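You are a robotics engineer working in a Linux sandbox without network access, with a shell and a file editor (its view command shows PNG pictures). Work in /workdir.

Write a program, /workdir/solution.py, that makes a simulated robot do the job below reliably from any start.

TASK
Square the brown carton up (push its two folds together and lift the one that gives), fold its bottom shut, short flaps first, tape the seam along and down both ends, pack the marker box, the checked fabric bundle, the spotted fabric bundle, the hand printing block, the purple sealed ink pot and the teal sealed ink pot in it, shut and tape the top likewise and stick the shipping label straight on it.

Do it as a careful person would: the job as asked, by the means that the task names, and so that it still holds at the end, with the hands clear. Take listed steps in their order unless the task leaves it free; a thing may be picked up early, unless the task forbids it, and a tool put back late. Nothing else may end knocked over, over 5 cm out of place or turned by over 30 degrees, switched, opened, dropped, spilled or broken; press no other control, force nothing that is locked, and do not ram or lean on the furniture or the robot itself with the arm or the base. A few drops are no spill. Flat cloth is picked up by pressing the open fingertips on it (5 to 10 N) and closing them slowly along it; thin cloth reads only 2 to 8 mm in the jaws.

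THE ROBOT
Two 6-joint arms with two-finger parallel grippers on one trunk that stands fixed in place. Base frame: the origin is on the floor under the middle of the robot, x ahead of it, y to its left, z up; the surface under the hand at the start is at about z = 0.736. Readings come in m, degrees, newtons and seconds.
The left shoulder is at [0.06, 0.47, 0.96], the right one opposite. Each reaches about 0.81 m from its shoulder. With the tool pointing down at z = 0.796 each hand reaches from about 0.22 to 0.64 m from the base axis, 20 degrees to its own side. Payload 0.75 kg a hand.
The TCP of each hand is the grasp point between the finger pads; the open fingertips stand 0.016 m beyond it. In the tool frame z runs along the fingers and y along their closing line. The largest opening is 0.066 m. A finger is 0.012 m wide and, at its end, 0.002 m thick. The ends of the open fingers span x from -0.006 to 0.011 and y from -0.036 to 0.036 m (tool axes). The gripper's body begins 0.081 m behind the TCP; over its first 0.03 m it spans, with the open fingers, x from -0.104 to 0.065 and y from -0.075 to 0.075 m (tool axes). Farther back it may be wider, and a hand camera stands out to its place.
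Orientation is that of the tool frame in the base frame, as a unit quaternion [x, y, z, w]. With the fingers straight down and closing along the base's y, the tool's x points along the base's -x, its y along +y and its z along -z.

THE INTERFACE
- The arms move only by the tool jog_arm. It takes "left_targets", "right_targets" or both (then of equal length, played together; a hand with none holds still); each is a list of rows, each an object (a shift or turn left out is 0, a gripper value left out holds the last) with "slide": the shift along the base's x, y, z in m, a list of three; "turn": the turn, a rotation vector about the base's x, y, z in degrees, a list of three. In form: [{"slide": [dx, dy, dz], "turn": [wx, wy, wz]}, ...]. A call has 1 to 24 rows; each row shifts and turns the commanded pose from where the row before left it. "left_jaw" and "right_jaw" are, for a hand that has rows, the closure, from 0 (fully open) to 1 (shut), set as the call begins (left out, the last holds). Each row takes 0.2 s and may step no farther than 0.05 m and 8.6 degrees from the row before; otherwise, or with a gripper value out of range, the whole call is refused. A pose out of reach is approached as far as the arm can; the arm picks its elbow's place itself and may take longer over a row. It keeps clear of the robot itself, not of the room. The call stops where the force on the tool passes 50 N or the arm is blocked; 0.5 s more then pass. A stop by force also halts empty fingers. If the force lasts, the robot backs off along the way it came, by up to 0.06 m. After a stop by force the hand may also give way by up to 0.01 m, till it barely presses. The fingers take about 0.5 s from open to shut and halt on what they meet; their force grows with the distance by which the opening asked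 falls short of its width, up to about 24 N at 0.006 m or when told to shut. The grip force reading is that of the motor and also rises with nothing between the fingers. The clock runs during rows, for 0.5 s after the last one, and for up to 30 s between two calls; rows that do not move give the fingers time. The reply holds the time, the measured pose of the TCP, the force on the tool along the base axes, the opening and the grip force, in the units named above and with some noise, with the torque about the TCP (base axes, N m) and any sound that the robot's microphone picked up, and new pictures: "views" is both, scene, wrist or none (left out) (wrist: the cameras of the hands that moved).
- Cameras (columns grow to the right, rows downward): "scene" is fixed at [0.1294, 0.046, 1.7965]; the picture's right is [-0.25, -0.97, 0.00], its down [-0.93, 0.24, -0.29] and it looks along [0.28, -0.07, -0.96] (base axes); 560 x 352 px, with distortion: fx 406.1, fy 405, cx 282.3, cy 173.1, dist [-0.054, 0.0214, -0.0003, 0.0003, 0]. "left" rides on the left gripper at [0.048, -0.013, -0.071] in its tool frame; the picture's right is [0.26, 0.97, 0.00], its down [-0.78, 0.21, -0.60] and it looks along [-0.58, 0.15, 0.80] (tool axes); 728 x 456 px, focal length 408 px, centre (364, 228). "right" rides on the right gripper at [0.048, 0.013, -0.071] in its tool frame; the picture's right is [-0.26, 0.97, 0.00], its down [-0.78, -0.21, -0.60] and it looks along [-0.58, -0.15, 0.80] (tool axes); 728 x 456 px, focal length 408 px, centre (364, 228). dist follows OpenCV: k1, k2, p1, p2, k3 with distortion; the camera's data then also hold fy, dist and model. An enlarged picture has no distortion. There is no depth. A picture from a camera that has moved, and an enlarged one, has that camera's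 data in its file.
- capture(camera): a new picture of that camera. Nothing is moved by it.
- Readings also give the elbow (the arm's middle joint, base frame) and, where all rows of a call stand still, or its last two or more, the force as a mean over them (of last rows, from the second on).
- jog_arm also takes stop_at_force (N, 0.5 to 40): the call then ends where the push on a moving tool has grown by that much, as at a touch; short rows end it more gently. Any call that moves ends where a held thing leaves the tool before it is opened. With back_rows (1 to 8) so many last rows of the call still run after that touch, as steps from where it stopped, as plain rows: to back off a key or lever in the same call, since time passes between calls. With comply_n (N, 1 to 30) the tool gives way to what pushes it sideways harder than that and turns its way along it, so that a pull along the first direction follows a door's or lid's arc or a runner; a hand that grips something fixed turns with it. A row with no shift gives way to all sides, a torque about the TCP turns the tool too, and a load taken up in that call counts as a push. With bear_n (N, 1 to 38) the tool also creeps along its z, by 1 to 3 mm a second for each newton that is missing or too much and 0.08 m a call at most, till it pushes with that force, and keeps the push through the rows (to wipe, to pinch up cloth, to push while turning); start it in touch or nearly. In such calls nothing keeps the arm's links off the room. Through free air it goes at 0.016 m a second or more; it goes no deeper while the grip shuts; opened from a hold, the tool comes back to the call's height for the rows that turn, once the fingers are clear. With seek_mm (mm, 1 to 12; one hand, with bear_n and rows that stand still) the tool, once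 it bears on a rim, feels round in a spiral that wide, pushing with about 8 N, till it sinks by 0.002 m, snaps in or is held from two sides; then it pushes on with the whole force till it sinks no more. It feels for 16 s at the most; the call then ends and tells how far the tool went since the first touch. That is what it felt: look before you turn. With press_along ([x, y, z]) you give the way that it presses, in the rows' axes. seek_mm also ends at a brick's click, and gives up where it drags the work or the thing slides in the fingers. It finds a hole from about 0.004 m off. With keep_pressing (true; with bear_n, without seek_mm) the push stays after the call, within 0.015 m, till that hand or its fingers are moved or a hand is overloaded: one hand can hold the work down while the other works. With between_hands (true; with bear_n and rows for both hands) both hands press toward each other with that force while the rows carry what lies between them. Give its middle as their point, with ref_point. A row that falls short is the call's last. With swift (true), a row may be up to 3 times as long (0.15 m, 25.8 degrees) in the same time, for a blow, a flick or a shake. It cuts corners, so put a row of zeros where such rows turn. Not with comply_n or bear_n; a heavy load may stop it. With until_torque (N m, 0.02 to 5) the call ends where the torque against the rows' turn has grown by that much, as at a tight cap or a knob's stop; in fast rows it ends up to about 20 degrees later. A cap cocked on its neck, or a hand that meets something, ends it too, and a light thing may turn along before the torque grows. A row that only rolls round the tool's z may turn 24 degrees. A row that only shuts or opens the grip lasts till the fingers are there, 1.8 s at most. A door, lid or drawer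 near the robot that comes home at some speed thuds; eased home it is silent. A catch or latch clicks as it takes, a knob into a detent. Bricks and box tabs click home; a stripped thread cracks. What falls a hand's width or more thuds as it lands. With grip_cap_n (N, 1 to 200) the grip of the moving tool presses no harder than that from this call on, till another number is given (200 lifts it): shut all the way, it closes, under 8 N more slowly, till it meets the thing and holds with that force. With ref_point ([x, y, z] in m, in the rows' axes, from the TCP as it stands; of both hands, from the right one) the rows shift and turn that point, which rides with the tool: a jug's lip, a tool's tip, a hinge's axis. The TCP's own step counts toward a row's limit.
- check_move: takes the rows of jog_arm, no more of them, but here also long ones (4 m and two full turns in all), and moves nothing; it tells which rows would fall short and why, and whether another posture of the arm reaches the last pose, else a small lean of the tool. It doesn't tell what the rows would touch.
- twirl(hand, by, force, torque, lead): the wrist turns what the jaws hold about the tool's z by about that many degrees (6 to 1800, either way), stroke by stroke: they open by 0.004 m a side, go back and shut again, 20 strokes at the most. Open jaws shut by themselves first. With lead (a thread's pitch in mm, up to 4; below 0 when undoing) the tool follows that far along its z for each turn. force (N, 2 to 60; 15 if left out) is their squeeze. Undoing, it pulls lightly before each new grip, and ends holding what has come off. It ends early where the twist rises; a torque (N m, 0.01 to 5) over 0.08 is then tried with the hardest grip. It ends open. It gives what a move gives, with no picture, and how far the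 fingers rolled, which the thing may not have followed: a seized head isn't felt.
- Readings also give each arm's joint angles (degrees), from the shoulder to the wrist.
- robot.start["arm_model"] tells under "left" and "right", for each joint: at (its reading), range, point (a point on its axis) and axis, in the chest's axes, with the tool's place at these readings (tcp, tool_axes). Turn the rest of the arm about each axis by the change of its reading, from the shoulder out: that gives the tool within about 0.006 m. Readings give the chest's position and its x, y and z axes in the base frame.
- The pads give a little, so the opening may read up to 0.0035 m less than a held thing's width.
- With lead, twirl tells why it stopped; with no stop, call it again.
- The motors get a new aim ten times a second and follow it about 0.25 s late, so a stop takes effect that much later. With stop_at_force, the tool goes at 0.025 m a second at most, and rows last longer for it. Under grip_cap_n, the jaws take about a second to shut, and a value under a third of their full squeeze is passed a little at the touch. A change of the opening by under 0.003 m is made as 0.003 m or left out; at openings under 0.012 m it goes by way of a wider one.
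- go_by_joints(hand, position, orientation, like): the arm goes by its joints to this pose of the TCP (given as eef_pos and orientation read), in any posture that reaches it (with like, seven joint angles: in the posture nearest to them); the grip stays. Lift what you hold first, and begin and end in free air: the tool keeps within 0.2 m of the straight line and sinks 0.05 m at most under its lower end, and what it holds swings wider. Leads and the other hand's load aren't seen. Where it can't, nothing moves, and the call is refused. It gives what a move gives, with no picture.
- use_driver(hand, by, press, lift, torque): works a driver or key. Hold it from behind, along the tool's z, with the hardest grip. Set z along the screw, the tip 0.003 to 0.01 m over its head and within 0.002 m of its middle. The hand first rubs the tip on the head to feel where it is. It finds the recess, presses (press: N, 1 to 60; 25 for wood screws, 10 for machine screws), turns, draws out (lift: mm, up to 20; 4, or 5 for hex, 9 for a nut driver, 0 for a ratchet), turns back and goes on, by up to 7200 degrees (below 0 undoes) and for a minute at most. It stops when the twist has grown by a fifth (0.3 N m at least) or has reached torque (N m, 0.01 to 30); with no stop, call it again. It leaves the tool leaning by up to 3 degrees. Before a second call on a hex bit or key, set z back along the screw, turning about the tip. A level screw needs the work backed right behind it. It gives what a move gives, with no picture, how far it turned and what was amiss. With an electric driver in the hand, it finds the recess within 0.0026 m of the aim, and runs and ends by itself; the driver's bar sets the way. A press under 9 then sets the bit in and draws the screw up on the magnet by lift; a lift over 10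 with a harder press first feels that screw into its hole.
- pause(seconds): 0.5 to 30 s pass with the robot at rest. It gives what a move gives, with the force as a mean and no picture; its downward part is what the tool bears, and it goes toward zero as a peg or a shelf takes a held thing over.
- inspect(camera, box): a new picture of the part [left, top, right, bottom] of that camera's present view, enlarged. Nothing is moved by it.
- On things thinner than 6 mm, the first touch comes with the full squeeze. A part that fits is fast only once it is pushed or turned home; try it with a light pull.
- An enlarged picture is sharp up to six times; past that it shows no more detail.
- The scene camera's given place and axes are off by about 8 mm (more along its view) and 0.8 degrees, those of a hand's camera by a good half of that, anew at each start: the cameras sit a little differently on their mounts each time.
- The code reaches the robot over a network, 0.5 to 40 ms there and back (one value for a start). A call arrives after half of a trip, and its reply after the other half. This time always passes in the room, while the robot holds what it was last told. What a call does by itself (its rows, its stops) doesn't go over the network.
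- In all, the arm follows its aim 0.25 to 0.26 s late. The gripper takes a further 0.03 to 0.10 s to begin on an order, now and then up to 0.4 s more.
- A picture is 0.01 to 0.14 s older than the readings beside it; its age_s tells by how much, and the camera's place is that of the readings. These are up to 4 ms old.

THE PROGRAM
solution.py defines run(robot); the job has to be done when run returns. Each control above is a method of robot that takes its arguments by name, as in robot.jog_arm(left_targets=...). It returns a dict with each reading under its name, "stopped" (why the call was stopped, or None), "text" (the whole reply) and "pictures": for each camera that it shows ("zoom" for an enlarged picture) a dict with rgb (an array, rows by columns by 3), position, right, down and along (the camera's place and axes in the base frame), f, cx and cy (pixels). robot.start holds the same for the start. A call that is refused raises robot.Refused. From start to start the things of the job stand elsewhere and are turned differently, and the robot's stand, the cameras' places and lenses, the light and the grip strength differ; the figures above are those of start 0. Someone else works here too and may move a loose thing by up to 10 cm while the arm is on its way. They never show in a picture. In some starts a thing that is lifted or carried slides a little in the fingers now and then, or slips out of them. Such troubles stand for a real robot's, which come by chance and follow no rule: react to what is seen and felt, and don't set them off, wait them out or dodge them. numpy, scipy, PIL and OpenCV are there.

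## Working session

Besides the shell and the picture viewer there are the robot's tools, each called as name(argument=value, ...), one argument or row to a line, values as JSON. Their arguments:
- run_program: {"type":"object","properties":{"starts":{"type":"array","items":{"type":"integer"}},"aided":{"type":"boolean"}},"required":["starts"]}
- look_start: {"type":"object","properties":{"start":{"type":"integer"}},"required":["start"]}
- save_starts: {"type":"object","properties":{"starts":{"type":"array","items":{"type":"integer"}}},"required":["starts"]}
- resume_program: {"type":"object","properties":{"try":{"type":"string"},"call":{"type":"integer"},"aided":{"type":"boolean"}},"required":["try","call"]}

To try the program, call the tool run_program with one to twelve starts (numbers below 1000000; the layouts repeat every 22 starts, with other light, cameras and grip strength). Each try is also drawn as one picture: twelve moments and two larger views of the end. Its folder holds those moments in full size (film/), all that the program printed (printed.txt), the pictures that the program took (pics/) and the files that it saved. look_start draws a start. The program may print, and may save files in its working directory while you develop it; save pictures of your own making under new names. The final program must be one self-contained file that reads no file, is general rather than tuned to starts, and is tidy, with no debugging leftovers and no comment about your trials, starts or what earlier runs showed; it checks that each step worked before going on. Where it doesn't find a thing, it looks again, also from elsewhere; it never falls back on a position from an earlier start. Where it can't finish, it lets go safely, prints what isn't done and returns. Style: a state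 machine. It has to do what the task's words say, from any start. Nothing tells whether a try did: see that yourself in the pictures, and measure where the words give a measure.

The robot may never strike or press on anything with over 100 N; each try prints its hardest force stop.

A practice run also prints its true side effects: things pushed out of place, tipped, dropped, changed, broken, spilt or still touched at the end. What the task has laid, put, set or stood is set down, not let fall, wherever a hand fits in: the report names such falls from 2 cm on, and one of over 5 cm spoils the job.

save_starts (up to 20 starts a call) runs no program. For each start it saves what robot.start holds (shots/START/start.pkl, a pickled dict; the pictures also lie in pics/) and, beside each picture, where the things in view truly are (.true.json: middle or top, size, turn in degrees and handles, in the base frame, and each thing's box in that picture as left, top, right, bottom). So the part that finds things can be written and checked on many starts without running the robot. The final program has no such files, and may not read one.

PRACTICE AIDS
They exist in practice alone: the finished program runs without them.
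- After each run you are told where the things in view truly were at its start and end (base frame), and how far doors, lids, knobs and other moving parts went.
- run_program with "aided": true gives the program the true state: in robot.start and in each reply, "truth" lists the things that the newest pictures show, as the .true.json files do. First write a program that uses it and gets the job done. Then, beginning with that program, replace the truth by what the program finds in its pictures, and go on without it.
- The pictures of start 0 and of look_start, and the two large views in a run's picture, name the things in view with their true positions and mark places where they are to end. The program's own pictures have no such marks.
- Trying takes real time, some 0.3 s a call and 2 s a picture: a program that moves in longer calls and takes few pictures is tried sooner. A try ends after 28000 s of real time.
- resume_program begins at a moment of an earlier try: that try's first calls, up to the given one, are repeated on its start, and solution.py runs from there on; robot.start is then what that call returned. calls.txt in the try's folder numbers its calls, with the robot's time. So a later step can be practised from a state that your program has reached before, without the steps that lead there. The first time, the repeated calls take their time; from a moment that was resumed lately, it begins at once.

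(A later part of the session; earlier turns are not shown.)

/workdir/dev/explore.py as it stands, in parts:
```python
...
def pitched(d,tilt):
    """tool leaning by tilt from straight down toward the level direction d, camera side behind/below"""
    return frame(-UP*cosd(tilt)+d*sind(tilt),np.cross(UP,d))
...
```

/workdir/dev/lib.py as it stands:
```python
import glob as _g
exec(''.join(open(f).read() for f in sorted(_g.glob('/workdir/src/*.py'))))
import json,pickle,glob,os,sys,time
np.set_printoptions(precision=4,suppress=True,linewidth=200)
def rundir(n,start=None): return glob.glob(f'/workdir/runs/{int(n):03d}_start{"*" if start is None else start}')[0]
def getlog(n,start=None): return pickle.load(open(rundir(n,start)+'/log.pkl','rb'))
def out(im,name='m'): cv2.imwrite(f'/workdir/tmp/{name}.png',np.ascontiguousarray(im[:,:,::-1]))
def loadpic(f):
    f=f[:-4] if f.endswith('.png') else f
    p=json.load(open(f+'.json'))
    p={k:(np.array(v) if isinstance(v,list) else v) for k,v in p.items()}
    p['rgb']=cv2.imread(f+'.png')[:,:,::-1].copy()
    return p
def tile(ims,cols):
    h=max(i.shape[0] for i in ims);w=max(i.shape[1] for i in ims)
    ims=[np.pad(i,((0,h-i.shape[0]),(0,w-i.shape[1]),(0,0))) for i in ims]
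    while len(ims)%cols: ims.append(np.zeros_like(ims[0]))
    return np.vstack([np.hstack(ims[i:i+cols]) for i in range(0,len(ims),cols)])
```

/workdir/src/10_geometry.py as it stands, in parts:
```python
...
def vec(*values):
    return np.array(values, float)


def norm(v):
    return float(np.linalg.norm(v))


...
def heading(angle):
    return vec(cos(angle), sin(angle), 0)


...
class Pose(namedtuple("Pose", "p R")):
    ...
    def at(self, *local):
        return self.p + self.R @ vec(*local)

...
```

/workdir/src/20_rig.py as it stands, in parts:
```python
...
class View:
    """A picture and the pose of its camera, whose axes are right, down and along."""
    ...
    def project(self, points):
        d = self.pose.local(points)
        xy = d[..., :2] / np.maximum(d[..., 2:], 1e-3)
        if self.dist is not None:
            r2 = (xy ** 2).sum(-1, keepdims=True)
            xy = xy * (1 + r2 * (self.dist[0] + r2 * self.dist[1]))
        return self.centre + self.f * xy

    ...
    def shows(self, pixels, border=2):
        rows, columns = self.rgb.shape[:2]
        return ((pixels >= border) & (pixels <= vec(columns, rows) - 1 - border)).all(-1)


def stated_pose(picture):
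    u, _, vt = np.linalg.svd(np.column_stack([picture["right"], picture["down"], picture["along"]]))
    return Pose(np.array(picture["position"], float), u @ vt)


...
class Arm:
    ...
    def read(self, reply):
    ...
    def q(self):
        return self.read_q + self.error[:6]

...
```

View /workdir/tmp/m.png

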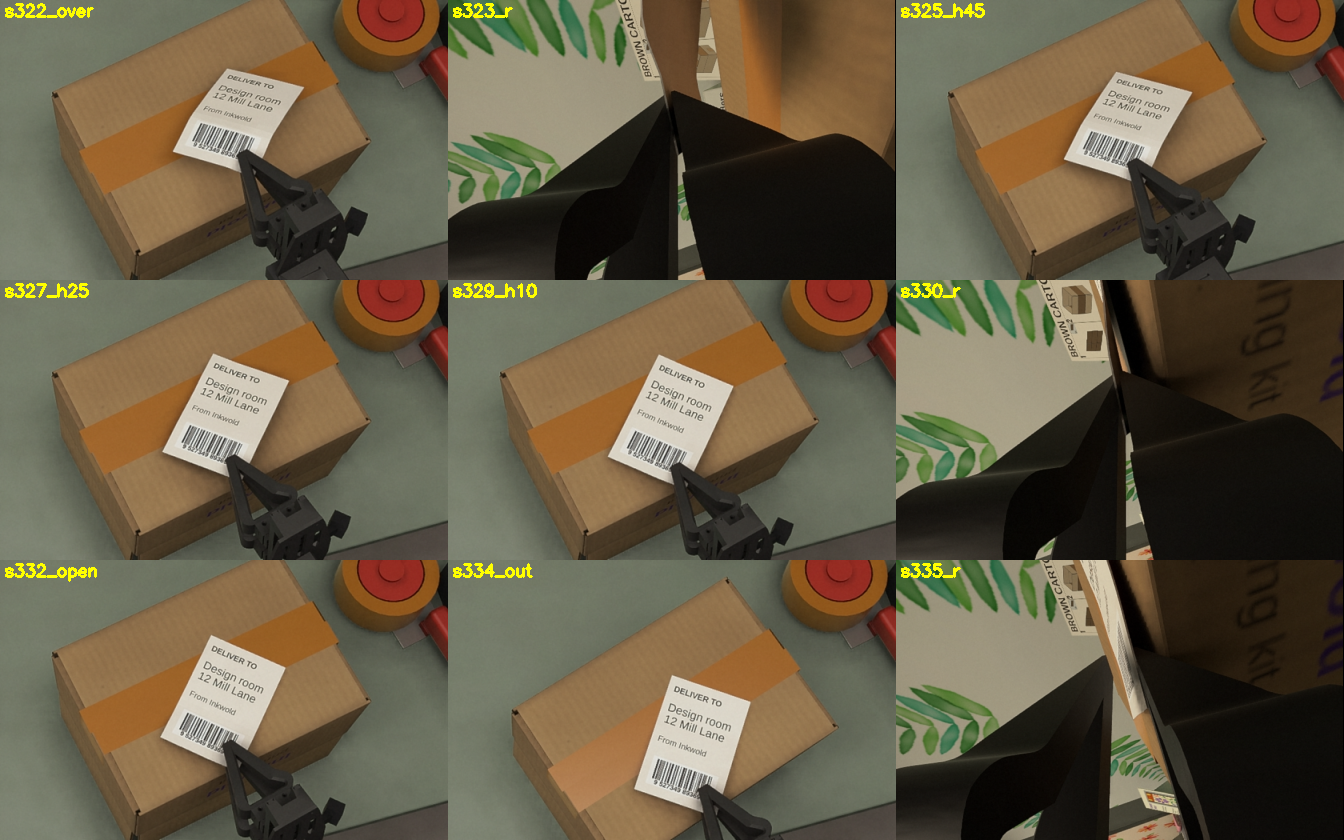

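```bash
cd /workdir
cat > /tmp/c.py <<'EOF'
exec(open('/workdir/dev/lib.py').read())
np.set_printoptions(precision=2)
def ch(p): p=np.log(p.reshape(-1,3).astype(float)+4); return np.c_[p[:,0]-p[:,1],p[:,2]-p[:,1],p[:,1]]
D={}
for s in range(20):
    st=pickle.load(open(f'/workdir/shots/{s}/start.pkl','rb')); p=st['pictures']['scene']; v=View(p,stated_pose(p)); im=v.rgb
    T=json.load(open(f'/workdir/shots/{s}/pics/000_scene.true.json'))['things']
    g=np.mgrid[0.38:0.66:0.01,-0.6:0.45:0.01].reshape(2,-1).T; px=v.project(np.c_[g,g[:,0]*0+0.736]); px=px[v.shows(px)].astype(int); c=ch(im[px[:,1],px[:,0]])
    c=c[c[:,2]>np.percentile(c[:,2],35)]
    d=(np.linalg.norm(c[:,None,:2]-c[None,:,:2],axis=2)<0.04).sum(1)*(c[:,0]<np.median(c[:,0])); m=c[d.argmax()]; tb=np.median(c[np.linalg.norm(c[:,:2]-m[:2],axis=1)<0.05],0); D.setdefault('table',[]).append(tb)
    for t in T:
        if 'box' not in t or 'carton' in t['name'] and 'left wall' not in t['name']: continue
        l,u,r,b=t['box']; w=(r-l)//3; h=(b-u)//3; c=np.median(ch(im[u+h:b-h,l+w:r-w]),0)-tb; n=t['name']
        if 'pot' in n: n+=' purple' if c[0]>0 else ' teal'
        D.setdefault(n,[]).append(c)
for k,v in D.items(): print(k,len(v),*np.percentile(v,[0,15,50,85,100],axis=0).T)
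ims=[]
for s in (1,2,3,4):
    f=sorted(glob.glob(f'/workdir/runs/063_start{s}/s0*.png')); a=np.vstack([cv2.GaussianBlur(cv2.imread(x)[:,:,::-1],(0,0),1.2) for x in f]); c=ch(a)
    H,xe,ye=np.histogram2d(c[:,0],c[:,1],100,[[-1,1],[-1,1]]); i,j=np.unravel_index(H.argmax(),H.shape); tb=vec(xe[i]+.01,ye[j]+.01)
    im=np.zeros((500,700,3),np.uint8); q=((c[:,:2]-tb)*200+vec(300,270)).astype(int); ok=(q>=0).all(1)&(q<[700,500]).all(1)
    n=np.zeros((500,700)); np.add.at(n,(q[ok,1],q[ok,0]),1); im[q[ok,1],q[ok,0]]=np.clip(a.reshape(-1,3)[ok]*1.4,0,255); im[n<4]=0
    im[70::100,::4]=255; im[::4,::100]=255; ims.append(im); print(a.shape,tb)
out(tile(ims,2))
EOF
python3 /tmp/c.py
```

```text
table 20 [-0.2  -0.14 -0.09 -0.02  0.03] [-0.36 -0.22 -0.18 -0.15 -0.06] [4.78 4.91 4.98 5.08 5.28]
marker box 20 [-0.54 -0.39 -0.34 -0.26 -0.15] [0.14 0.23 0.32 0.36 0.44] [-0.43 -0.39 -0.22 -0.09 -0.02]
checked fabric bundle 19 [0.17 0.2  0.25 0.27 0.32] [0.1  0.15 0.17 0.21 0.25] [-0.64  0.    0.11  0.26  0.3 ]
spotted fabric bundle teal 10 [-0.13 -0.11 -0.03 -0.02 -0.  ] [-0.2  -0.12 -0.07 -0.05 -0.02] [-0.13 -0.07  0.1   0.23  0.29]
hand printing block 20 [0.28 0.32 0.36 0.42 0.45] [-0.4  -0.34 -0.26 -0.2  -0.17] [-0.51 -0.33 -0.2  -0.12 -0.01]
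sealed ink pot purple 20 [0.14 0.32 0.35 0.38 0.42] [0.11 0.54 0.59 0.64 0.72] [-1.25 -0.49 -0.37 -0.25 -0.23]
sealed ink pot teal 20 [-0.64 -0.57 -0.49 -0.43 -0.31] [0.07 0.1  0.14 0.19 0.2 ] [-0.3  -0.25 -0.11 -0.02  0.07]
shipping label 20 [0.08 0.09 0.11 0.14 0.18] [0.05 0.06 0.09 0.14 0.17] [0.25 0.28 0.41 0.51 0.62]
tissue paper pack 5 [0.11 0.11 0.11 0.13 0.13] [0.08 0.08 0.12 0.2  0.21] [-1.3  -1.12 -0.82  0.31  0.34]
brown carton left wall 20 [0.26 0.27 0.31 0.34 0.38] [-0.31 -0.23 -0.21 -0.12 -0.11] [-0.34 -0.26 -0.15 -0.06 -0.02]
spotted fabric bundle purple 10 [0.02 0.02 0.1  0.12 0.16] [-0.09 -0.04  0.08  0.12  0.15] [-1.1  -1.   -0.8   0.17  0.3 ]
(1050, 560, 3) [-0.07 -0.17]
(1050, 560, 3) [-0.07 -0.37]
(1050, 560, 3) [-0.01 -0.21]
(1050, 560, 3) [-0.13 -0.21]
```

View /workdir/tmp/m.png

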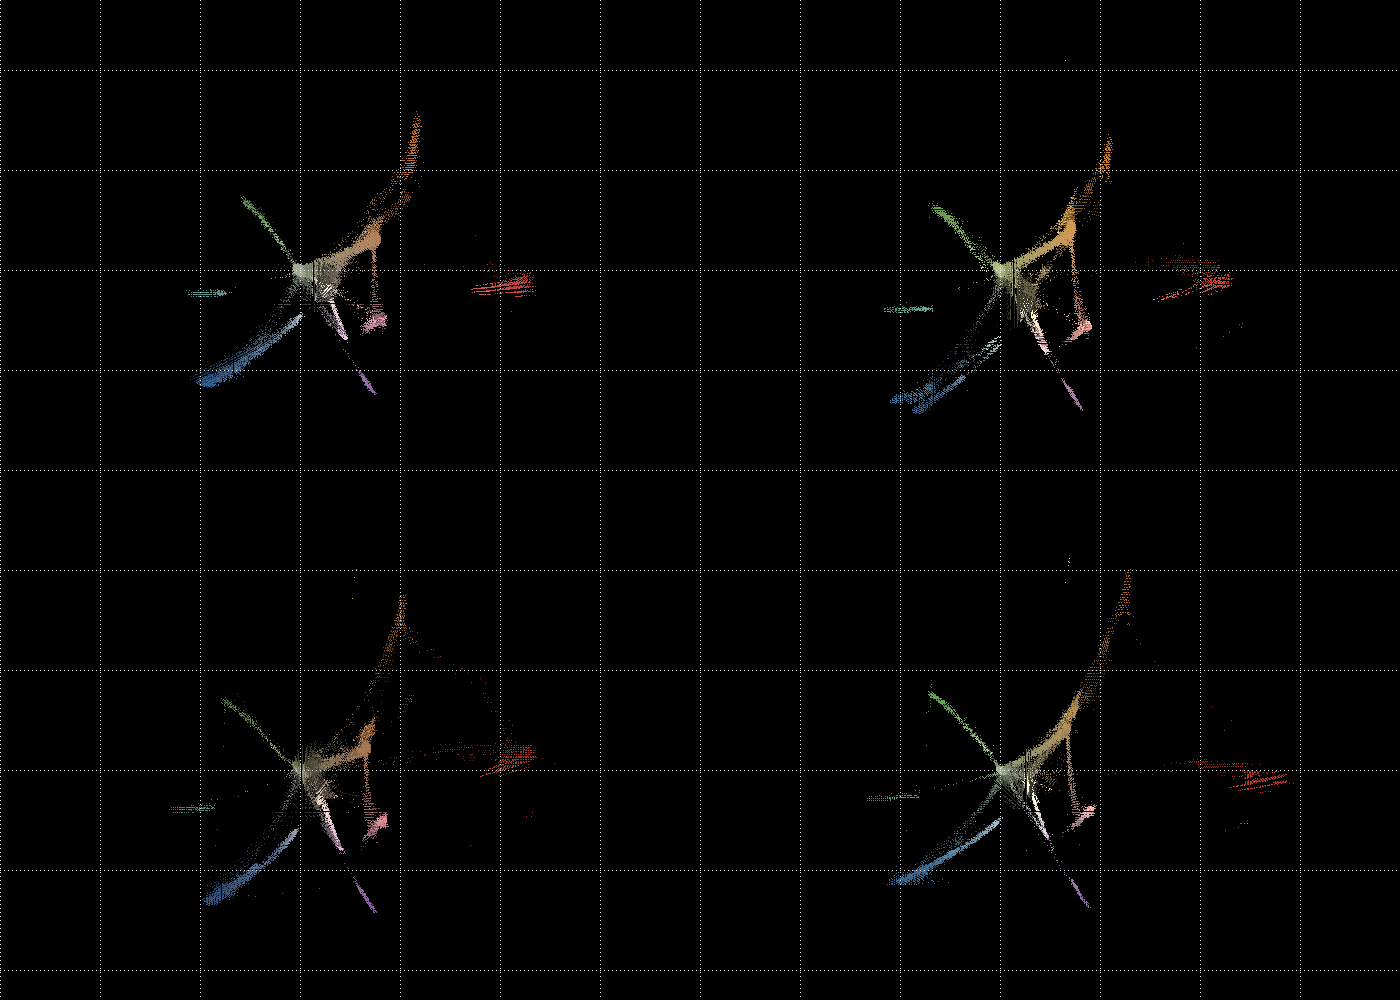

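```bash
cd /workdir; ls; ls src dev; wc -l src/*.py dev/*.py; cat src/10_geometry.py
```

```text
cal
dev
montage.py
pics
runs
shots
solution.py
src
start0
tmp
dev:
ana.py
arg.py
b0.py
b1.py
b2.py
b3.py
b4.py
b5.py
b6.py
b7.py
base.py
c1.py
c2.py
col.py
e1.py
e2.py
e3.py
e4.py
e5.py
explore.py
f0.py
f1.py
f2.py
f3.py
fit.py
forces.py
g1.py
g2.py
g3.py
gun.py
hooks.py
k1.py
l1.py
l2.py
lib.py
m1.py
mk.sh
pick_poses.py
s1.py
s2.py
s3.py
s4.py
s5.py
sfm.py
sheet.sh
sq.py
t.py
t0.py
t1.py
t2.py
t3.py
t4.py
t5.py
u1.py
u2.py

src:
10_geometry.py
20_rig.py
30_calibration.py
   179 src/10_geometry.py
   274 src/20_rig.py
   144 src/30_calibration.py
    31 dev/ana.py
     1 dev/arg.py
    43 dev/b0.py
    21 dev/b1.py
    14 dev/b2.py
    23 dev/b3.py
    19 dev/b4.py
    22 dev/b5.py
    12 dev/b6.py
    14 dev/b7.py
    77 dev/base.py
    13 dev/c1.py
    25 dev/c2.py
    19 dev/col.py
    26 dev/e1.py
    23 dev/e2.py
    15 dev/e3.py
    16 dev/e4.py
    39 dev/e5.py
   123 dev/explore.py
    29 dev/f0.py
    24 dev/f1.py
    22 dev/f2.py
    21 dev/f3.py
    56 dev/fit.py
    21 dev/forces.py
    17 dev/g1.py
    16 dev/g2.py
    15 dev/g3.py
    13 dev/gun.py
    65 dev/hooks.py
    24 dev/k1.py
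    16 dev/l1.py
    15 dev/l2.py
    18 dev/lib.py
    16 dev/m1.py
    51 dev/pick_poses.py
    43 dev/s1.py
    43 dev/s2.py
    30 dev/s3.py
    48 dev/s4.py
    11 dev/s5.py
    83 dev/sfm.py
    16 dev/sq.py
     5 dev/t.py
    35 dev/t0.py
    16 dev/t1.py
    18 dev/t2.py
    17 dev/t3.py
    29 dev/t4.py
    16 dev/t5.py
    18 dev/u1.py
    17 dev/u2.py
  2057 total
"""Erect, pack, tape and label a carton with two arms."""

import math
from collections import namedtuple

import cv2
import numpy as np
from scipy import optimize, sparse
from scipy.spatial.transform import Rotation


class Trouble(Exception):
    """A step did not work and cannot be put right."""


# ---------------------------------------------------------------- geometry
# Lengths are in metres and angles in degrees.

X, Y, UP = np.eye(3)


def vec(*values):
    return np.array(values, float)


def norm(v):
    return float(np.linalg.norm(v))


def unit(v):
    return np.asarray(v, float) / norm(v)


def sin(angle):
    return math.sin(math.radians(angle))


def cos(angle):
    return math.cos(math.radians(angle))


def atan2(y, x):
    return math.degrees(math.atan2(y, x))


def wrap(angle, period=360.0):
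    return (angle + period / 2) % period - period / 2


def heading(angle):
    return vec(cos(angle), sin(angle), 0)


def bearing(v):
    return atan2(v[1], v[0])


def level(v):
    return vec(v[0], v[1], 0)


def rot(axis, angle):
    x, y, z = unit(axis)
    cross = np.array([[0, -z, y], [z, 0, -x], [-y, x, 0]])
    return np.eye(3) + sin(angle) * cross + (1 - cos(angle)) * cross @ cross


def turned(turn):
    return Rotation.from_rotvec(turn, degrees=True).as_matrix()


def turn_of(axes):
    return Rotation.from_matrix(axes).as_rotvec(degrees=True)


def frame(z, y):
    """Axes with the given z, and a y as near to the given one as may be."""
    z = unit(z)
    y = unit(y - z * (y @ z))
    return np.column_stack([np.cross(y, z), y, z])


def pitched(direction, tilt):
    """Tool axes that lean from straight down toward a level direction, with the jaws closing across it."""
    return frame(direction * sin(tilt) - UP * cos(tilt), np.cross(UP, direction))


class Pose(namedtuple("Pose", "p R")):
    """A place and a set of axes."""

    def at(self, *local):
        return self.p + self.R @ vec(*local)

    def points(self, local):
        return self.p + np.asarray(local) @ self.R.T

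    def local(self, points):
        return (np.asarray(points) - self.p) @ self.R

    def then(self, other):
        return Pose(self.p + self.R @ other.p, self.R @ other.R)

    def inverse(self):
        return Pose(-self.R.T @ self.p, self.R.T)

    def moved(self, shift):
        return Pose(self.p + shift, self.R)

    def swung(self, point, axis, angle):
        R = rot(axis, angle)
        return Pose(point + R @ (self.p - point), R @ self.R)

    def toward(self, other, share):
        return Pose(self.p + share * (other.p - self.p), turned(share * turn_of(other.R @ self.R.T)) @ self.R)


def tip_at(point, axes, x=0.0, y=0.0, z=0.016):
    """The tool pose that brings a point of the fingers, their end by default, to a place."""
    return Pose(point - axes @ vec(x, y, z), axes)


# -------------------------------------------------------------- kinematics
# Joint vectors leave out the fixed third joint. `side` is 1 for the left arm and -1 for the right.

JOINT_RANGE = np.array([[-175, 175], [-104, 70], [2, 178], [-175, 175], [-105, 126], [-175, 175]], float)
UPPER_ARM, FOREARM, HAND = vec(0.06, 0, 0.3), 0.3, 0.1997


def shoulder(side):
    return vec(0.06, 0.47 * side, 0.96)


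def linkage(side, q):
    """The tool pose, and each joint's axis and a point on it."""
    waist = rot(UP, -side * q[0])
    upper = waist @ rot(Y, q[1])
    fore = upper @ rot(Y, q[2])
    rolled = fore @ rot(UP, -side * q[3])
    tool = rolled @ rot(Y, q[4]) @ rot(UP, -side * q[5])
    elbow = shoulder(side) + upper @ UPPER_ARM
    wrist = elbow + fore[:, 2] * FOREARM
    axes = np.array([-side * UP, waist[:, 1], waist[:, 1], -side * fore[:, 2], rolled[:, 1], -side * tool[:, 2]])
    points = np.array([shoulder(side), shoulder(side), elbow, wrist, wrist, wrist])
    return Pose(wrist + tool[:, 2] * HAND, tool), axes, points


def tool_pose(side, q):
    return linkage(side, q)[0]


def joints_for(side, pose, near=None):
    """Joint angles for a tool pose, and how far they stay inside their ranges (negative out of reach)."""
    d = pose.at(0, 0, -HAND) - shoulder(side)
    a, b = norm(UPPER_ARM), FOREARM
    c = min(max(norm(d), 0.02), a + b - 1e-6)
    crank = atan2(UPPER_ARM[0], UPPER_ARM[2])
    lift = atan2(norm(d[:2]), d[2]) - math.degrees(math.acos((a * a + c * c - b * b) / (2 * a * c))) - crank
    bend = 180 - math.degrees(math.acos((a * a + b * b - c * c) / (2 * a * b))) + crank
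    W = (rot(UP, bearing(d)) @ rot(Y, lift + bend)).T @ pose.R
    q = vec(-side * bearing(d), lift, bend, -side * atan2(W[1, 2], W[0, 2]),
            atan2(norm(W[:2, 2]), W[2, 2]), -side * atan2(W[2, 1], -W[2, 0]))
    if near is not None:
        flipped = q * vec(1, 1, 1, 1, -1, 1) + vec(0, 0, 0, 180, 0, 180)
        q = min((near + wrap(option - near) for option in (q, flipped)), key=lambda o: np.abs(o - near).sum())
    margin = min((q - JOINT_RANGE[:, 0]).min(), (JOINT_RANGE[:, 1] - q).min())
    return q, float(min(margin, 1000 * (a + b - norm(d))))


def weight_torques(side, q):
    """The torques (N m) with which the arm's own weight loads its joints."""
    tool, axes, points = linkage(side, q)
    base, elbow, wrist = points[1:4]
    masses = ((1, 0.8, base + 0.63 * (elbow - base)), (2, 0.33, elbow + 0.37 * (wrist - elbow)),
              (3, 0.42, elbow + 0.83 * (wrist - elbow)), (4, 0.12, tool.at(0, 0, -0.153)),
              (5, 0.55, tool.at(-0.012, 0, -0.1)))
    torques = np.zeros(6)
    for joint, mass, centre in masses:
        torques[:joint + 1] += (np.cross(centre - points, -9.81 * mass * UP) * axes).sum(1)[:joint + 1]
    return torques
```

```bash
cd /workdir; cat src/20_rig.py; cat src/30_calibration.py
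```

```text
# ----------------------------------------------------------------- cameras

class View:
    """A picture and the pose of its camera, whose axes are right, down and along."""

    def __init__(self, picture, pose):
        self.rgb, self.pose = picture["rgb"], pose
        self.f = vec(picture["f"], picture.get("fy") or picture["f"])
        self.centre = vec(picture["cx"], picture["cy"]) - 0.5
        self.dist = picture.get("dist")

    def project(self, points):
        d = self.pose.local(points)
        xy = d[..., :2] / np.maximum(d[..., 2:], 1e-3)
        if self.dist is not None:
            r2 = (xy ** 2).sum(-1, keepdims=True)
            xy = xy * (1 + r2 * (self.dist[0] + r2 * self.dist[1]))
        return self.centre + self.f * xy

    def rays(self, pixels):
        xy = (np.asarray(pixels, float) - self.centre) / self.f
        if self.dist is not None:
            r2 = (xy ** 2).sum(-1, keepdims=True)
            xy = xy / (1 + r2 * (self.dist[0] + r2 * self.dist[1]))
        return np.concatenate([xy, np.ones_like(xy[..., :1])], -1) @ self.pose.R.T

    def at_height(self, pixels, z):
        rays = self.rays(pixels)
        return self.pose.p + rays * ((z - self.pose.p[2]) / rays[..., 2:])

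    def shows(self, pixels, border=2):
        rows, columns = self.rgb.shape[:2]
        return ((pixels >= border) & (pixels <= vec(columns, rows) - 1 - border)).all(-1)


def stated_pose(picture):
    u, _, vt = np.linalg.svd(np.column_stack([picture["right"], picture["down"], picture["along"]]))
    return Pose(np.array(picture["position"], float), u @ vt)


def scene_camera(stated, error):
    return Pose(stated.p + error[:3], turned(error[3:]) @ stated.R)


def hand_camera(side, q, stated, error):
    """Where a hand's camera truly is; `error` holds the joints' zero errors and the shift and turn of its mount."""
    on_tool = tool_pose(side, q).inverse().then(stated)
    return tool_pose(side, q + error[:6]).then(Pose(on_tool.p + error[6:9], turned(error[9:]) @ on_tool.R))


# -------------------------------------------------------------------- arms

class Arm:
    """One arm: its readings, corrected to true poses, and what it has been told."""

    SAG = vec(0, 0.22, -0.17, 0, 0, 0), vec(0, 0.146, 0.162, 0.69, 0.16, 0.66)
    FRICTION = vec(0.1, 0.2, 0.16, 0.1, 0.2, 0.19), vec(0, 0.083, 0.079, 0.2, 0.064, 0)
    STIFFNESS = vec(73, 220, 260, 57, 100, 9.5)

    def __init__(self, name, side):
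        self.name, self.side = name, side
        self.error = np.zeros(12)
        self.push_point = vec(0, 0, 0.016)
        self.reading = self.read_q = self.opening = None
        self.aim = self.goal_q = self.push = self.twist = self.trim = self.strain = self.driven = None

    def read(self, reply):
        name = self.name
        self.reading = Pose(np.array(reply[name + "_eef_pos"], float),
                            Rotation.from_quat(reply[name + "_orientation"]).as_matrix())
        coarse = np.delete(reply[name + "_joint angles"], 2)
        fine = joints_for(self.side, self.reading, coarse)[0]
        self.read_q = fine if abs(coarse[4]) > 8 else np.r_[fine[:3], coarse[3:]]
        self.opening = reply[name + "_opening"]

    @property
    def q(self):
        return self.read_q + self.error[:6]

    @property
    def pose(self):
        return tool_pose(self.side, self.q)

    @property
    def goal(self):
        return tool_pose(self.side, self.goal_q)

    def rest(self):
        """Take note that the robot now aims at the pose where the arm stands."""
        self.aim, self.goal_q = self.reading, self.q
        self.strain = np.zeros(6)
        self.relax()

    def relax(self, push=(0, 0, 0)):
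        """From the next move on, press with nothing but the given force."""
        self.push, self.twist, self.trim, self.driven = vec(*push), np.zeros(3), np.zeros(6), np.zeros(6)

    def correct(self, gain=0.85):
        """Trim the aim by what the joints now miss their goal."""
        miss = self.goal_q - self.q
        wanting = np.abs(miss) > vec(0.06, 0.08, 0.08, 0.25, 0.2, 0.4)
        self.trim = np.clip(self.trim + gain * miss * wanting, -3, 3)
        self.driven = np.where(wanting, np.sign(miss), self.driven)

    def levers(self, q):
        tool, axes, points = linkage(self.side, q)
        return np.cross(axes, tool.at(*self.push_point) - points)

    def lag(self):
        return self.goal.at(*self.push_point) - self.pose.at(*self.push_point)

    def give(self, direction):
        """How far the hand yields along a direction for each newton."""
        return float(((self.levers(self.goal_q) @ direction) ** 2 / self.STIFFNESS).sum())

    def aims(self, track):
        """The poses to command so that the joints follow a track in spite of sag, friction and the push wanted."""
        torques = self.levers(track[-1]) @ self.push + linkage(self.side, track[-1])[1] @ self.twist
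        strains = np.linspace(self.strain, self.trim + np.degrees(torques / self.STIFFNESS), len(track) + 1)
        aims = []
        for q, strain in zip(track, strains[1:]):
            self.driven = np.clip(self.driven + (q - self.goal_q) / 0.1, -1, 1)
            self.goal_q, self.strain = q, strain
            load = weight_torques(self.side, q)
            lead = (self.FRICTION[0] + self.FRICTION[1] * np.abs(load)) * self.driven - self.SAG[0] - self.SAG[1] * load
            aims.append(tool_pose(self.side, q - self.error[:6] + lead + strain))
        return aims

    def row_to(self, aim):
        row = {"slide": (aim.p - self.aim.p).tolist(), "turn": turn_of(aim.R @ self.aim.R.T).tolist()}
        self.aim = aim
        return row


def steps_between(a, b, slide, turn):
    return math.ceil(max(norm(b.p - a.p) / slide, norm(turn_of(b.R @ a.R.T)) / turn, 1e-9))


def subdivided(paths, slide, turn):
    """Paths of equal length, given from their starts, in steps that are small enough and keep time."""
    steps = {arm: [] for arm in paths}
    for leg in range(1, len(next(iter(paths.values())))):
        count = max(steps_between(path[leg - 1], path[leg], slide, turn) for path in paths.values())
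        for arm, path in paths.items():
            steps[arm] += [path[leg - 1].toward(path[leg], step / count) for step in range(1, count + 1)]
    return steps


class Rig:
    """The robot, moved and seen in true coordinates."""

    ROW_TIME, MAX_ROWS, MAX_SLIDE, MAX_TURN = 0.2, 24, 0.049, 8.5

    def __init__(self, robot):
        self.robot = robot
        self.left, self.right = self.arms = Arm("left", 1), Arm("right", -1)
        self.scene_error = np.zeros(6)
        self.scene_picture = robot.start["pictures"]["scene"]
        self.reply = None
        self.note(robot.start)
        for arm in self.arms:
            arm.rest()

    def note(self, reply):
        if "left_eef_pos" in reply:
            self.reply = reply
            for arm in self.arms:
                arm.read(reply)

    def call(self, control, **arguments):
        reply = getattr(self.robot, control)(**arguments)
        self.note(reply)
        return reply

    def go_by_joints(self, arm, q):
        """Go to a posture through free air; afterwards the robot's aim is known exactly."""
        arm.aim = arm.aims([q])[0]
        if self.call("go_by_joints", hand=arm.name, position=arm.aim.p.tolist(), like=np.insert(q, 2, 0).tolist(),
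                     orientation=Rotation.from_matrix(arm.aim.R).as_quat().tolist())["stopped"]:
            arm.rest()
            raise Trouble(f"the {arm.name} hand met something")

    def cross(self, arm, track, **options):
        """Play a joint track in free air; where the wrist passes through straight, only going by joints works."""
        bend = np.array([q[4] - arm.error[4] for q in track])
        before = np.flatnonzero(bend * np.sign(bend[-1]) < -10)
        if len(before):
            after = np.flatnonzero(bend * np.sign(bend[-1]) > 10)[0]
            self.play({arm: track[:before[-1] + 1]}, **options)
            self.go_by_joints(arm, track[after])
            track = track[after:]
        return self.play({arm: track}, **options)

    def play(self, tracks, jaws=None, **options):
        """Play joint tracks of equal length, a row for each entry. Returns why the robot stopped, or None."""
        options.update({arm.name + "_jaw": closure for arm, closure in (jaws or {}).items()})
        aims = subdivided({arm: [arm.aim] + arm.aims(track) for arm, track in tracks.items()},
                          self.MAX_SLIDE, self.MAX_TURN)
        length = len(next(iter(aims.values())))
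        for part in np.array_split(np.arange(length), math.ceil(length / self.MAX_ROWS)):
            rows = {arm.name + "_targets": [arm.row_to(aims[arm][i]) for i in part] for arm in tracks}
            stopped = self.call("jog_arm", **rows, **options)["stopped"]
            if stopped:
                for arm in tracks:
                    arm.rest()
                return stopped
        return None

    def pace(self, speed):
        """The shift and the turn of a row at a speed."""
        return speed * self.ROW_TIME, float(np.clip(speed * self.ROW_TIME * 230, 2, 7))

    def move(self, paths, speed=0.15, **options):
        """Take each hand straight to a pose, or through a list of poses; all hands keep step."""
        paths = {arm: [arm.goal] + ([path] if isinstance(path, Pose) else list(path)) for arm, path in paths.items()}
        tracks = {arm: [arm.goal_q] for arm in paths}
        for arm, poses in subdivided(paths, *self.pace(speed)).items():
            for pose in poses:
                q, margin = joints_for(arm.side, pose, tracks[arm][-1])
                if margin < 0:
                    raise Trouble(f"the {arm.name} hand cannot reach {np.round(pose.p, 2)}")
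                tracks[arm].append(q)
        return self.play({arm: track[1:] for arm, track in tracks.items()}, **options)

    def swing(self, goals, speed=0.2, **options):
        """Take each hand to a pose or a posture by even turns of its joints."""
        ends, rows = {}, 1
        for arm, goal in goals.items():
            ends[arm], margin = joints_for(arm.side, goal) if isinstance(goal, Pose) else (goal, 0)
            if margin < 0:
                raise Trouble(f"the {arm.name} hand cannot reach {np.round(goal.p, 2)}")
            way = {arm: [tool_pose(arm.side, q) for q in np.linspace(arm.goal_q, ends[arm], 3)]}
            rows = max(rows, len(subdivided(way, *self.pace(speed))[arm]),
                       math.ceil(np.abs(ends[arm] - arm.goal_q).max() / 8))
        return self.play({arm: np.linspace(arm.goal_q, end, rows + 1)[1:] for arm, end in ends.items()}, **options)

    def hold(self, *arms, rows=1, **options):
        return self.play({arm: [arm.goal_q] * rows for arm in arms}, **options)

    def grip(self, closures, **options):
        return self.hold(*closures, rows=3, jaws=closures, **options)

    def settle(self, *arms, within=0.0012, tries=3):
        """Trim the aim of hands that stand in free air until they are where they were sent."""
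        for _ in range(tries):
            off = [arm for arm in arms if norm(arm.pose.p - arm.goal.p) > within]
            if not off:
                return
            for arm in off:
                arm.correct()
            self.hold(*off)

    def view_of(self, picture, arm=None):
        stated = stated_pose(picture)
        if arm is None:
            return View(picture, scene_camera(stated, self.scene_error))
        return View(picture, hand_camera(arm.side, arm.read_q, stated, arm.error))

    def look(self, arm):
        return self.view_of(self.call("capture", camera=arm.name)["pictures"][arm.name], arm)

    def enlarge(self, centre, radius):
        """The scene camera's picture of what lies within a radius of a point, as the robot gives it."""
        whole = self.view_of(self.scene_picture)
        size = vec(*whole.rgb.shape[1::-1])
        half = np.minimum(whole.f[0] * radius / norm(centre - whole.pose.p) * size / size[1], size / 2)
        middle = np.clip(whole.project(centre), half, size - half)
        box = [int(round(v)) for v in (*(middle - half), *(middle + half))]
        return self.call("inspect", camera="scene", box=box)["pictures"]["zoom"]

    def overlook(self, centre, radius):
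        return self.view_of(self.enlarge(centre, radius))


# ------------------------------------------------------------- calibration
# The joints' zeros and the cameras' mounts are off. They are found by matching features between pictures
# taken in many postures and adjusting the errors and the features' places until all pictures agree.

PARKED = vec(-15, -32, 112, 0, 100, -15)
SURVEY = np.array([
    (-9, 14, 120, 77, 86, -42), (-4, 2, 143, 104, 63, -46), (-14, -16, 131, 91, 54, 63), (-9, -1, 125, 105, 50, 69),
    (31, 24, 50, 43, 93, 77), (22, 36, 33, 45, 107, 78), (62, -4, 92, -28, 63, 138), (61, -5, 146, -101, 52, 37),
    (36, 45, 27, -16, 111, -37), (49, 23, 47, -20, 96, -109), (69, -2, 98, -75, 71, -126),
    (62, -13, 131, -98, 40, -118), (25, -10, 105, 0, 70, 0), (5, 0, 100, 10, 100, -20)], float)
ERROR_SPREAD = np.r_[np.tile([4.0] * 5 + [2.0] + [0.004] * 3 + [0.4] * 3, 2), [0.008] * 3 + [0.8] * 3]


class Shot:
    """A picture's features, and how its camera's pose follows from the errors (left arm, right arm, scene)."""

    def __init__(self, picture, arm=None):
        self.picture, self.stated = picture, stated_pose(picture)
        self.side, self.q = (arm.side, arm.read_q) if arm else (0, None)
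        self.columns = {1: slice(0, 12), -1: slice(12, 24), 0: slice(24, 30)}[self.side]
        grey = cv2.cvtColor(picture["rgb"], cv2.COLOR_RGB2GRAY)
        grey = cv2.convertScaleAbs(grey, alpha=220 / max(np.percentile(grey, 99), 60))
        lit = cv2.erode(cv2.morphologyEx(grey, cv2.MORPH_CLOSE, np.ones((15, 15), np.uint8)), np.ones((9, 9), np.uint8))
        points, marks = cv2.SIFT_create(1500, contrastThreshold=0.025).detectAndCompute(grey, np.uint8(lit > 50))
        pixels = np.array([point.pt for point in points]).reshape(-1, 2) + 0.25
        self.xy = (pixels - vec(picture["cx"], picture["cy"])) / picture["f"]
        self.marks = np.sqrt(marks / marks.sum(1, keepdims=True)) if len(points) else np.zeros((0, 128))

    def pose(self, errors):
        if self.side:
            return hand_camera(self.side, self.q, self.stated, errors[self.columns])
        return scene_camera(self.stated, errors[self.columns])

    def slopes(self, errors):
        """How the camera shifts and turns (in radians) with each error."""
        slopes, degree = np.zeros((6, 30)), math.radians(1)
        if self.side:
            tool, axes, points = linkage(self.side, self.q + errors[self.columns][:6])
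            none = np.zeros((3, 3))
            slopes[:, self.columns] = np.block([[np.cross(axes, self.pose(errors).p - points).T * degree, tool.R, none],
                                                [axes.T * degree, none, tool.R * degree]])
        else:
            slopes[:, self.columns] = np.diag([1, 1, 1, degree, degree, degree])
        return slopes

    def rays(self, errors):
        rays = np.c_[self.xy, np.ones(len(self.xy))] @ self.pose(errors).R.T
        return rays / np.linalg.norm(rays, axis=1, keepdims=True)

    def view(self, errors):
        return View(self.picture, self.pose(errors))


def matches(a, b, errors):
    """Pairs of features that look alike and fit one relative pose of the two cameras."""
    if min(len(a.xy), len(b.xy)) < 10 or a.side == b.side == 0:
        return []
    likeness = a.marks @ b.marks.T
    best = np.argpartition(-likeness, 1, axis=1)[:, :2]
    gaps = np.sqrt(np.maximum(2 - 2 * np.take_along_axis(likeness, best, 1), 0))
    mutual = likeness.argmax(0)[best[:, 0]] == np.arange(len(best))
    i = np.flatnonzero(mutual & (gaps[:, 0] < 0.75 * gaps[:, 1]))
    j = best[i, 0]
    across = np.cross(a.rays(errors)[i], b.rays(errors)[j])
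    near = np.abs(across @ (a.pose(errors).p - b.pose(errors).p)) < 0.1 * np.linalg.norm(across, axis=1)
    i, j = i[near], j[near]
    if len(i) < 10:
        return []
    fitting = cv2.findEssentialMat(a.xy[i], b.xy[j], np.eye(3), cv2.RANSAC, 0.999, 0.0025)[1]
    if fitting is None or np.count_nonzero(fitting) < 10:
        return []
    return zip(i[fitting.ravel() > 0], j[fitting.ravel() > 0])


def landmarks(shots, errors):
    """Places of features seen in several shots, and their sightings as rows (shot, landmark, x, y)."""
    first = np.cumsum([0] + [len(shot.xy) for shot in shots])
    links = np.array([(first[m] + i, first[n] + j) for m, a in enumerate(shots) for n, b in enumerate(shots[:m])
                      for i, j in matches(a, b, errors)]).reshape(-1, 2)
    graph = sparse.coo_matrix((np.ones(len(links)), links.T), shape=(first[-1], first[-1]))
    group = sparse.csgraph.connected_components(graph, directed=False)[1]
    owner = np.repeat(np.arange(len(shots)), np.diff(first))
    xy, rays = np.vstack([shot.xy for shot in shots]), np.vstack([shot.rays(errors) for shot in shots])
    eyes = np.array([shot.pose(errors).p for shot in shots])[owner]
    places, sightings = [], []
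    for label in np.flatnonzero(np.bincount(group) >= 3):
        members = np.flatnonzero(group == label)
        across = np.eye(3) - rays[members, :, None] * rays[members, None, :]
        if len(set(owner[members])) < len(members) or np.linalg.eigvalsh(across.sum(0))[0] < 0.02:
            continue
        place = np.linalg.solve(across.sum(0), np.einsum("nij,nj->i", across, eyes[members]))
        if 0.2 < place[0] < 1.3 and 0.6 < place[2] < 1.4:
            sightings += [(owner[k], len(places), *xy[k]) for k in members]
            places.append(place)
    return np.array(places), np.array(sightings).reshape(-1, 4)


def adjust(shots):
    """The errors that make the shots agree, and the number of well fitting sightings in each shot."""
    errors = np.zeros(30)
    places, sightings = landmarks(shots, errors)
    if len(places) < 30:
        return errors, np.zeros(len(shots))
    shot_of, place_of = sightings[:, :2].astype(int).T
    sharpness = np.array([min(shot.picture["f"], 700) for shot in shots])[shot_of]
    for step in range(30):
        poses = [shot.pose(errors) for shot in shots]
        axes = np.array([pose.R for pose in poses])[shot_of]
        offset = places[place_of] - np.array([pose.p for pose in poses])[shot_of]
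        seen = np.einsum("nji,nj->ni", axes, offset)
        depth = np.maximum(seen[:, 2:], 0.03)
        miss = (seen[:, :2] / depth - sightings[:, 2:]) * sharpness[:, None]
        weight = 1 / (1 + (miss ** 2).sum(1) / max(1.2, 40 * 0.75 ** step) ** 2)
        lens = np.concatenate([np.broadcast_to(np.eye(2), (len(seen), 2, 2)), -(seen[:, :2] / depth)[..., None]], 2)
        by_place = np.einsum("nab,ncb->nac", lens, axes) * (sharpness[:, None] / depth)[..., None]
        by_pose = np.concatenate([-by_place, np.cross(by_place, offset[:, None])], 2)
        by_error = by_pose @ np.array([shot.slopes(errors) for shot in shots])[shot_of]
        slopes = np.concatenate([by_place, by_error, miss[..., None]], 2)
        own = np.zeros((len(places), 3, 34))
        np.add.at(own, place_of, np.einsum("n,nai,naj->nij", weight, by_place, slopes))
        solved = np.linalg.solve(own[:, :, :3] + 10 * np.eye(3), own[:, :, 3:])
        reduced = (np.einsum("n,nai,naj->ij", weight, by_error, slopes[..., 3:], optimize=True)
                   - np.einsum("pai,paj->ij", own[:, :, 3:33], solved))
        prior = 4 / ERROR_SPREAD ** 2
        change = -np.linalg.solve(reduced[:, :30] + np.diag(prior), reduced[:, 30] + prior * errors)
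        errors = errors + change
        places = places - solved[:, :, 30] - solved[:, :, :30] @ change
    return errors, np.bincount(shot_of[np.linalg.norm(miss, axis=1) < 2], minlength=len(shots))


def survey(rig, postures):
    """Shots from both hands in the given postures, then from the scene camera with the arms parked."""
    shots = []
    for q in postures:
        rig.swing({arm: q for arm in rig.arms})
        rig.hold(*rig.arms, rows=2, views="wrist")
        shots += [Shot(rig.reply["pictures"][arm.name], arm) for arm in rig.arms]
    rig.swing({arm: PARKED for arm in rig.arms})
    for centre in ((0.77, 0.1, 0.86), (0.77, -0.1, 0.86), (0.55, 0.32, 0.75), (0.38, 0.32, 0.75), (0.43, -0.05, 0.75),
                   (0.45, -0.45, 0.78), (0.7, -0.55, 0.78), (0.87, 0.48, 0.78)):
        shots.append(Shot(rig.enlarge(vec(*centre), 0.13)))
    return shots
```

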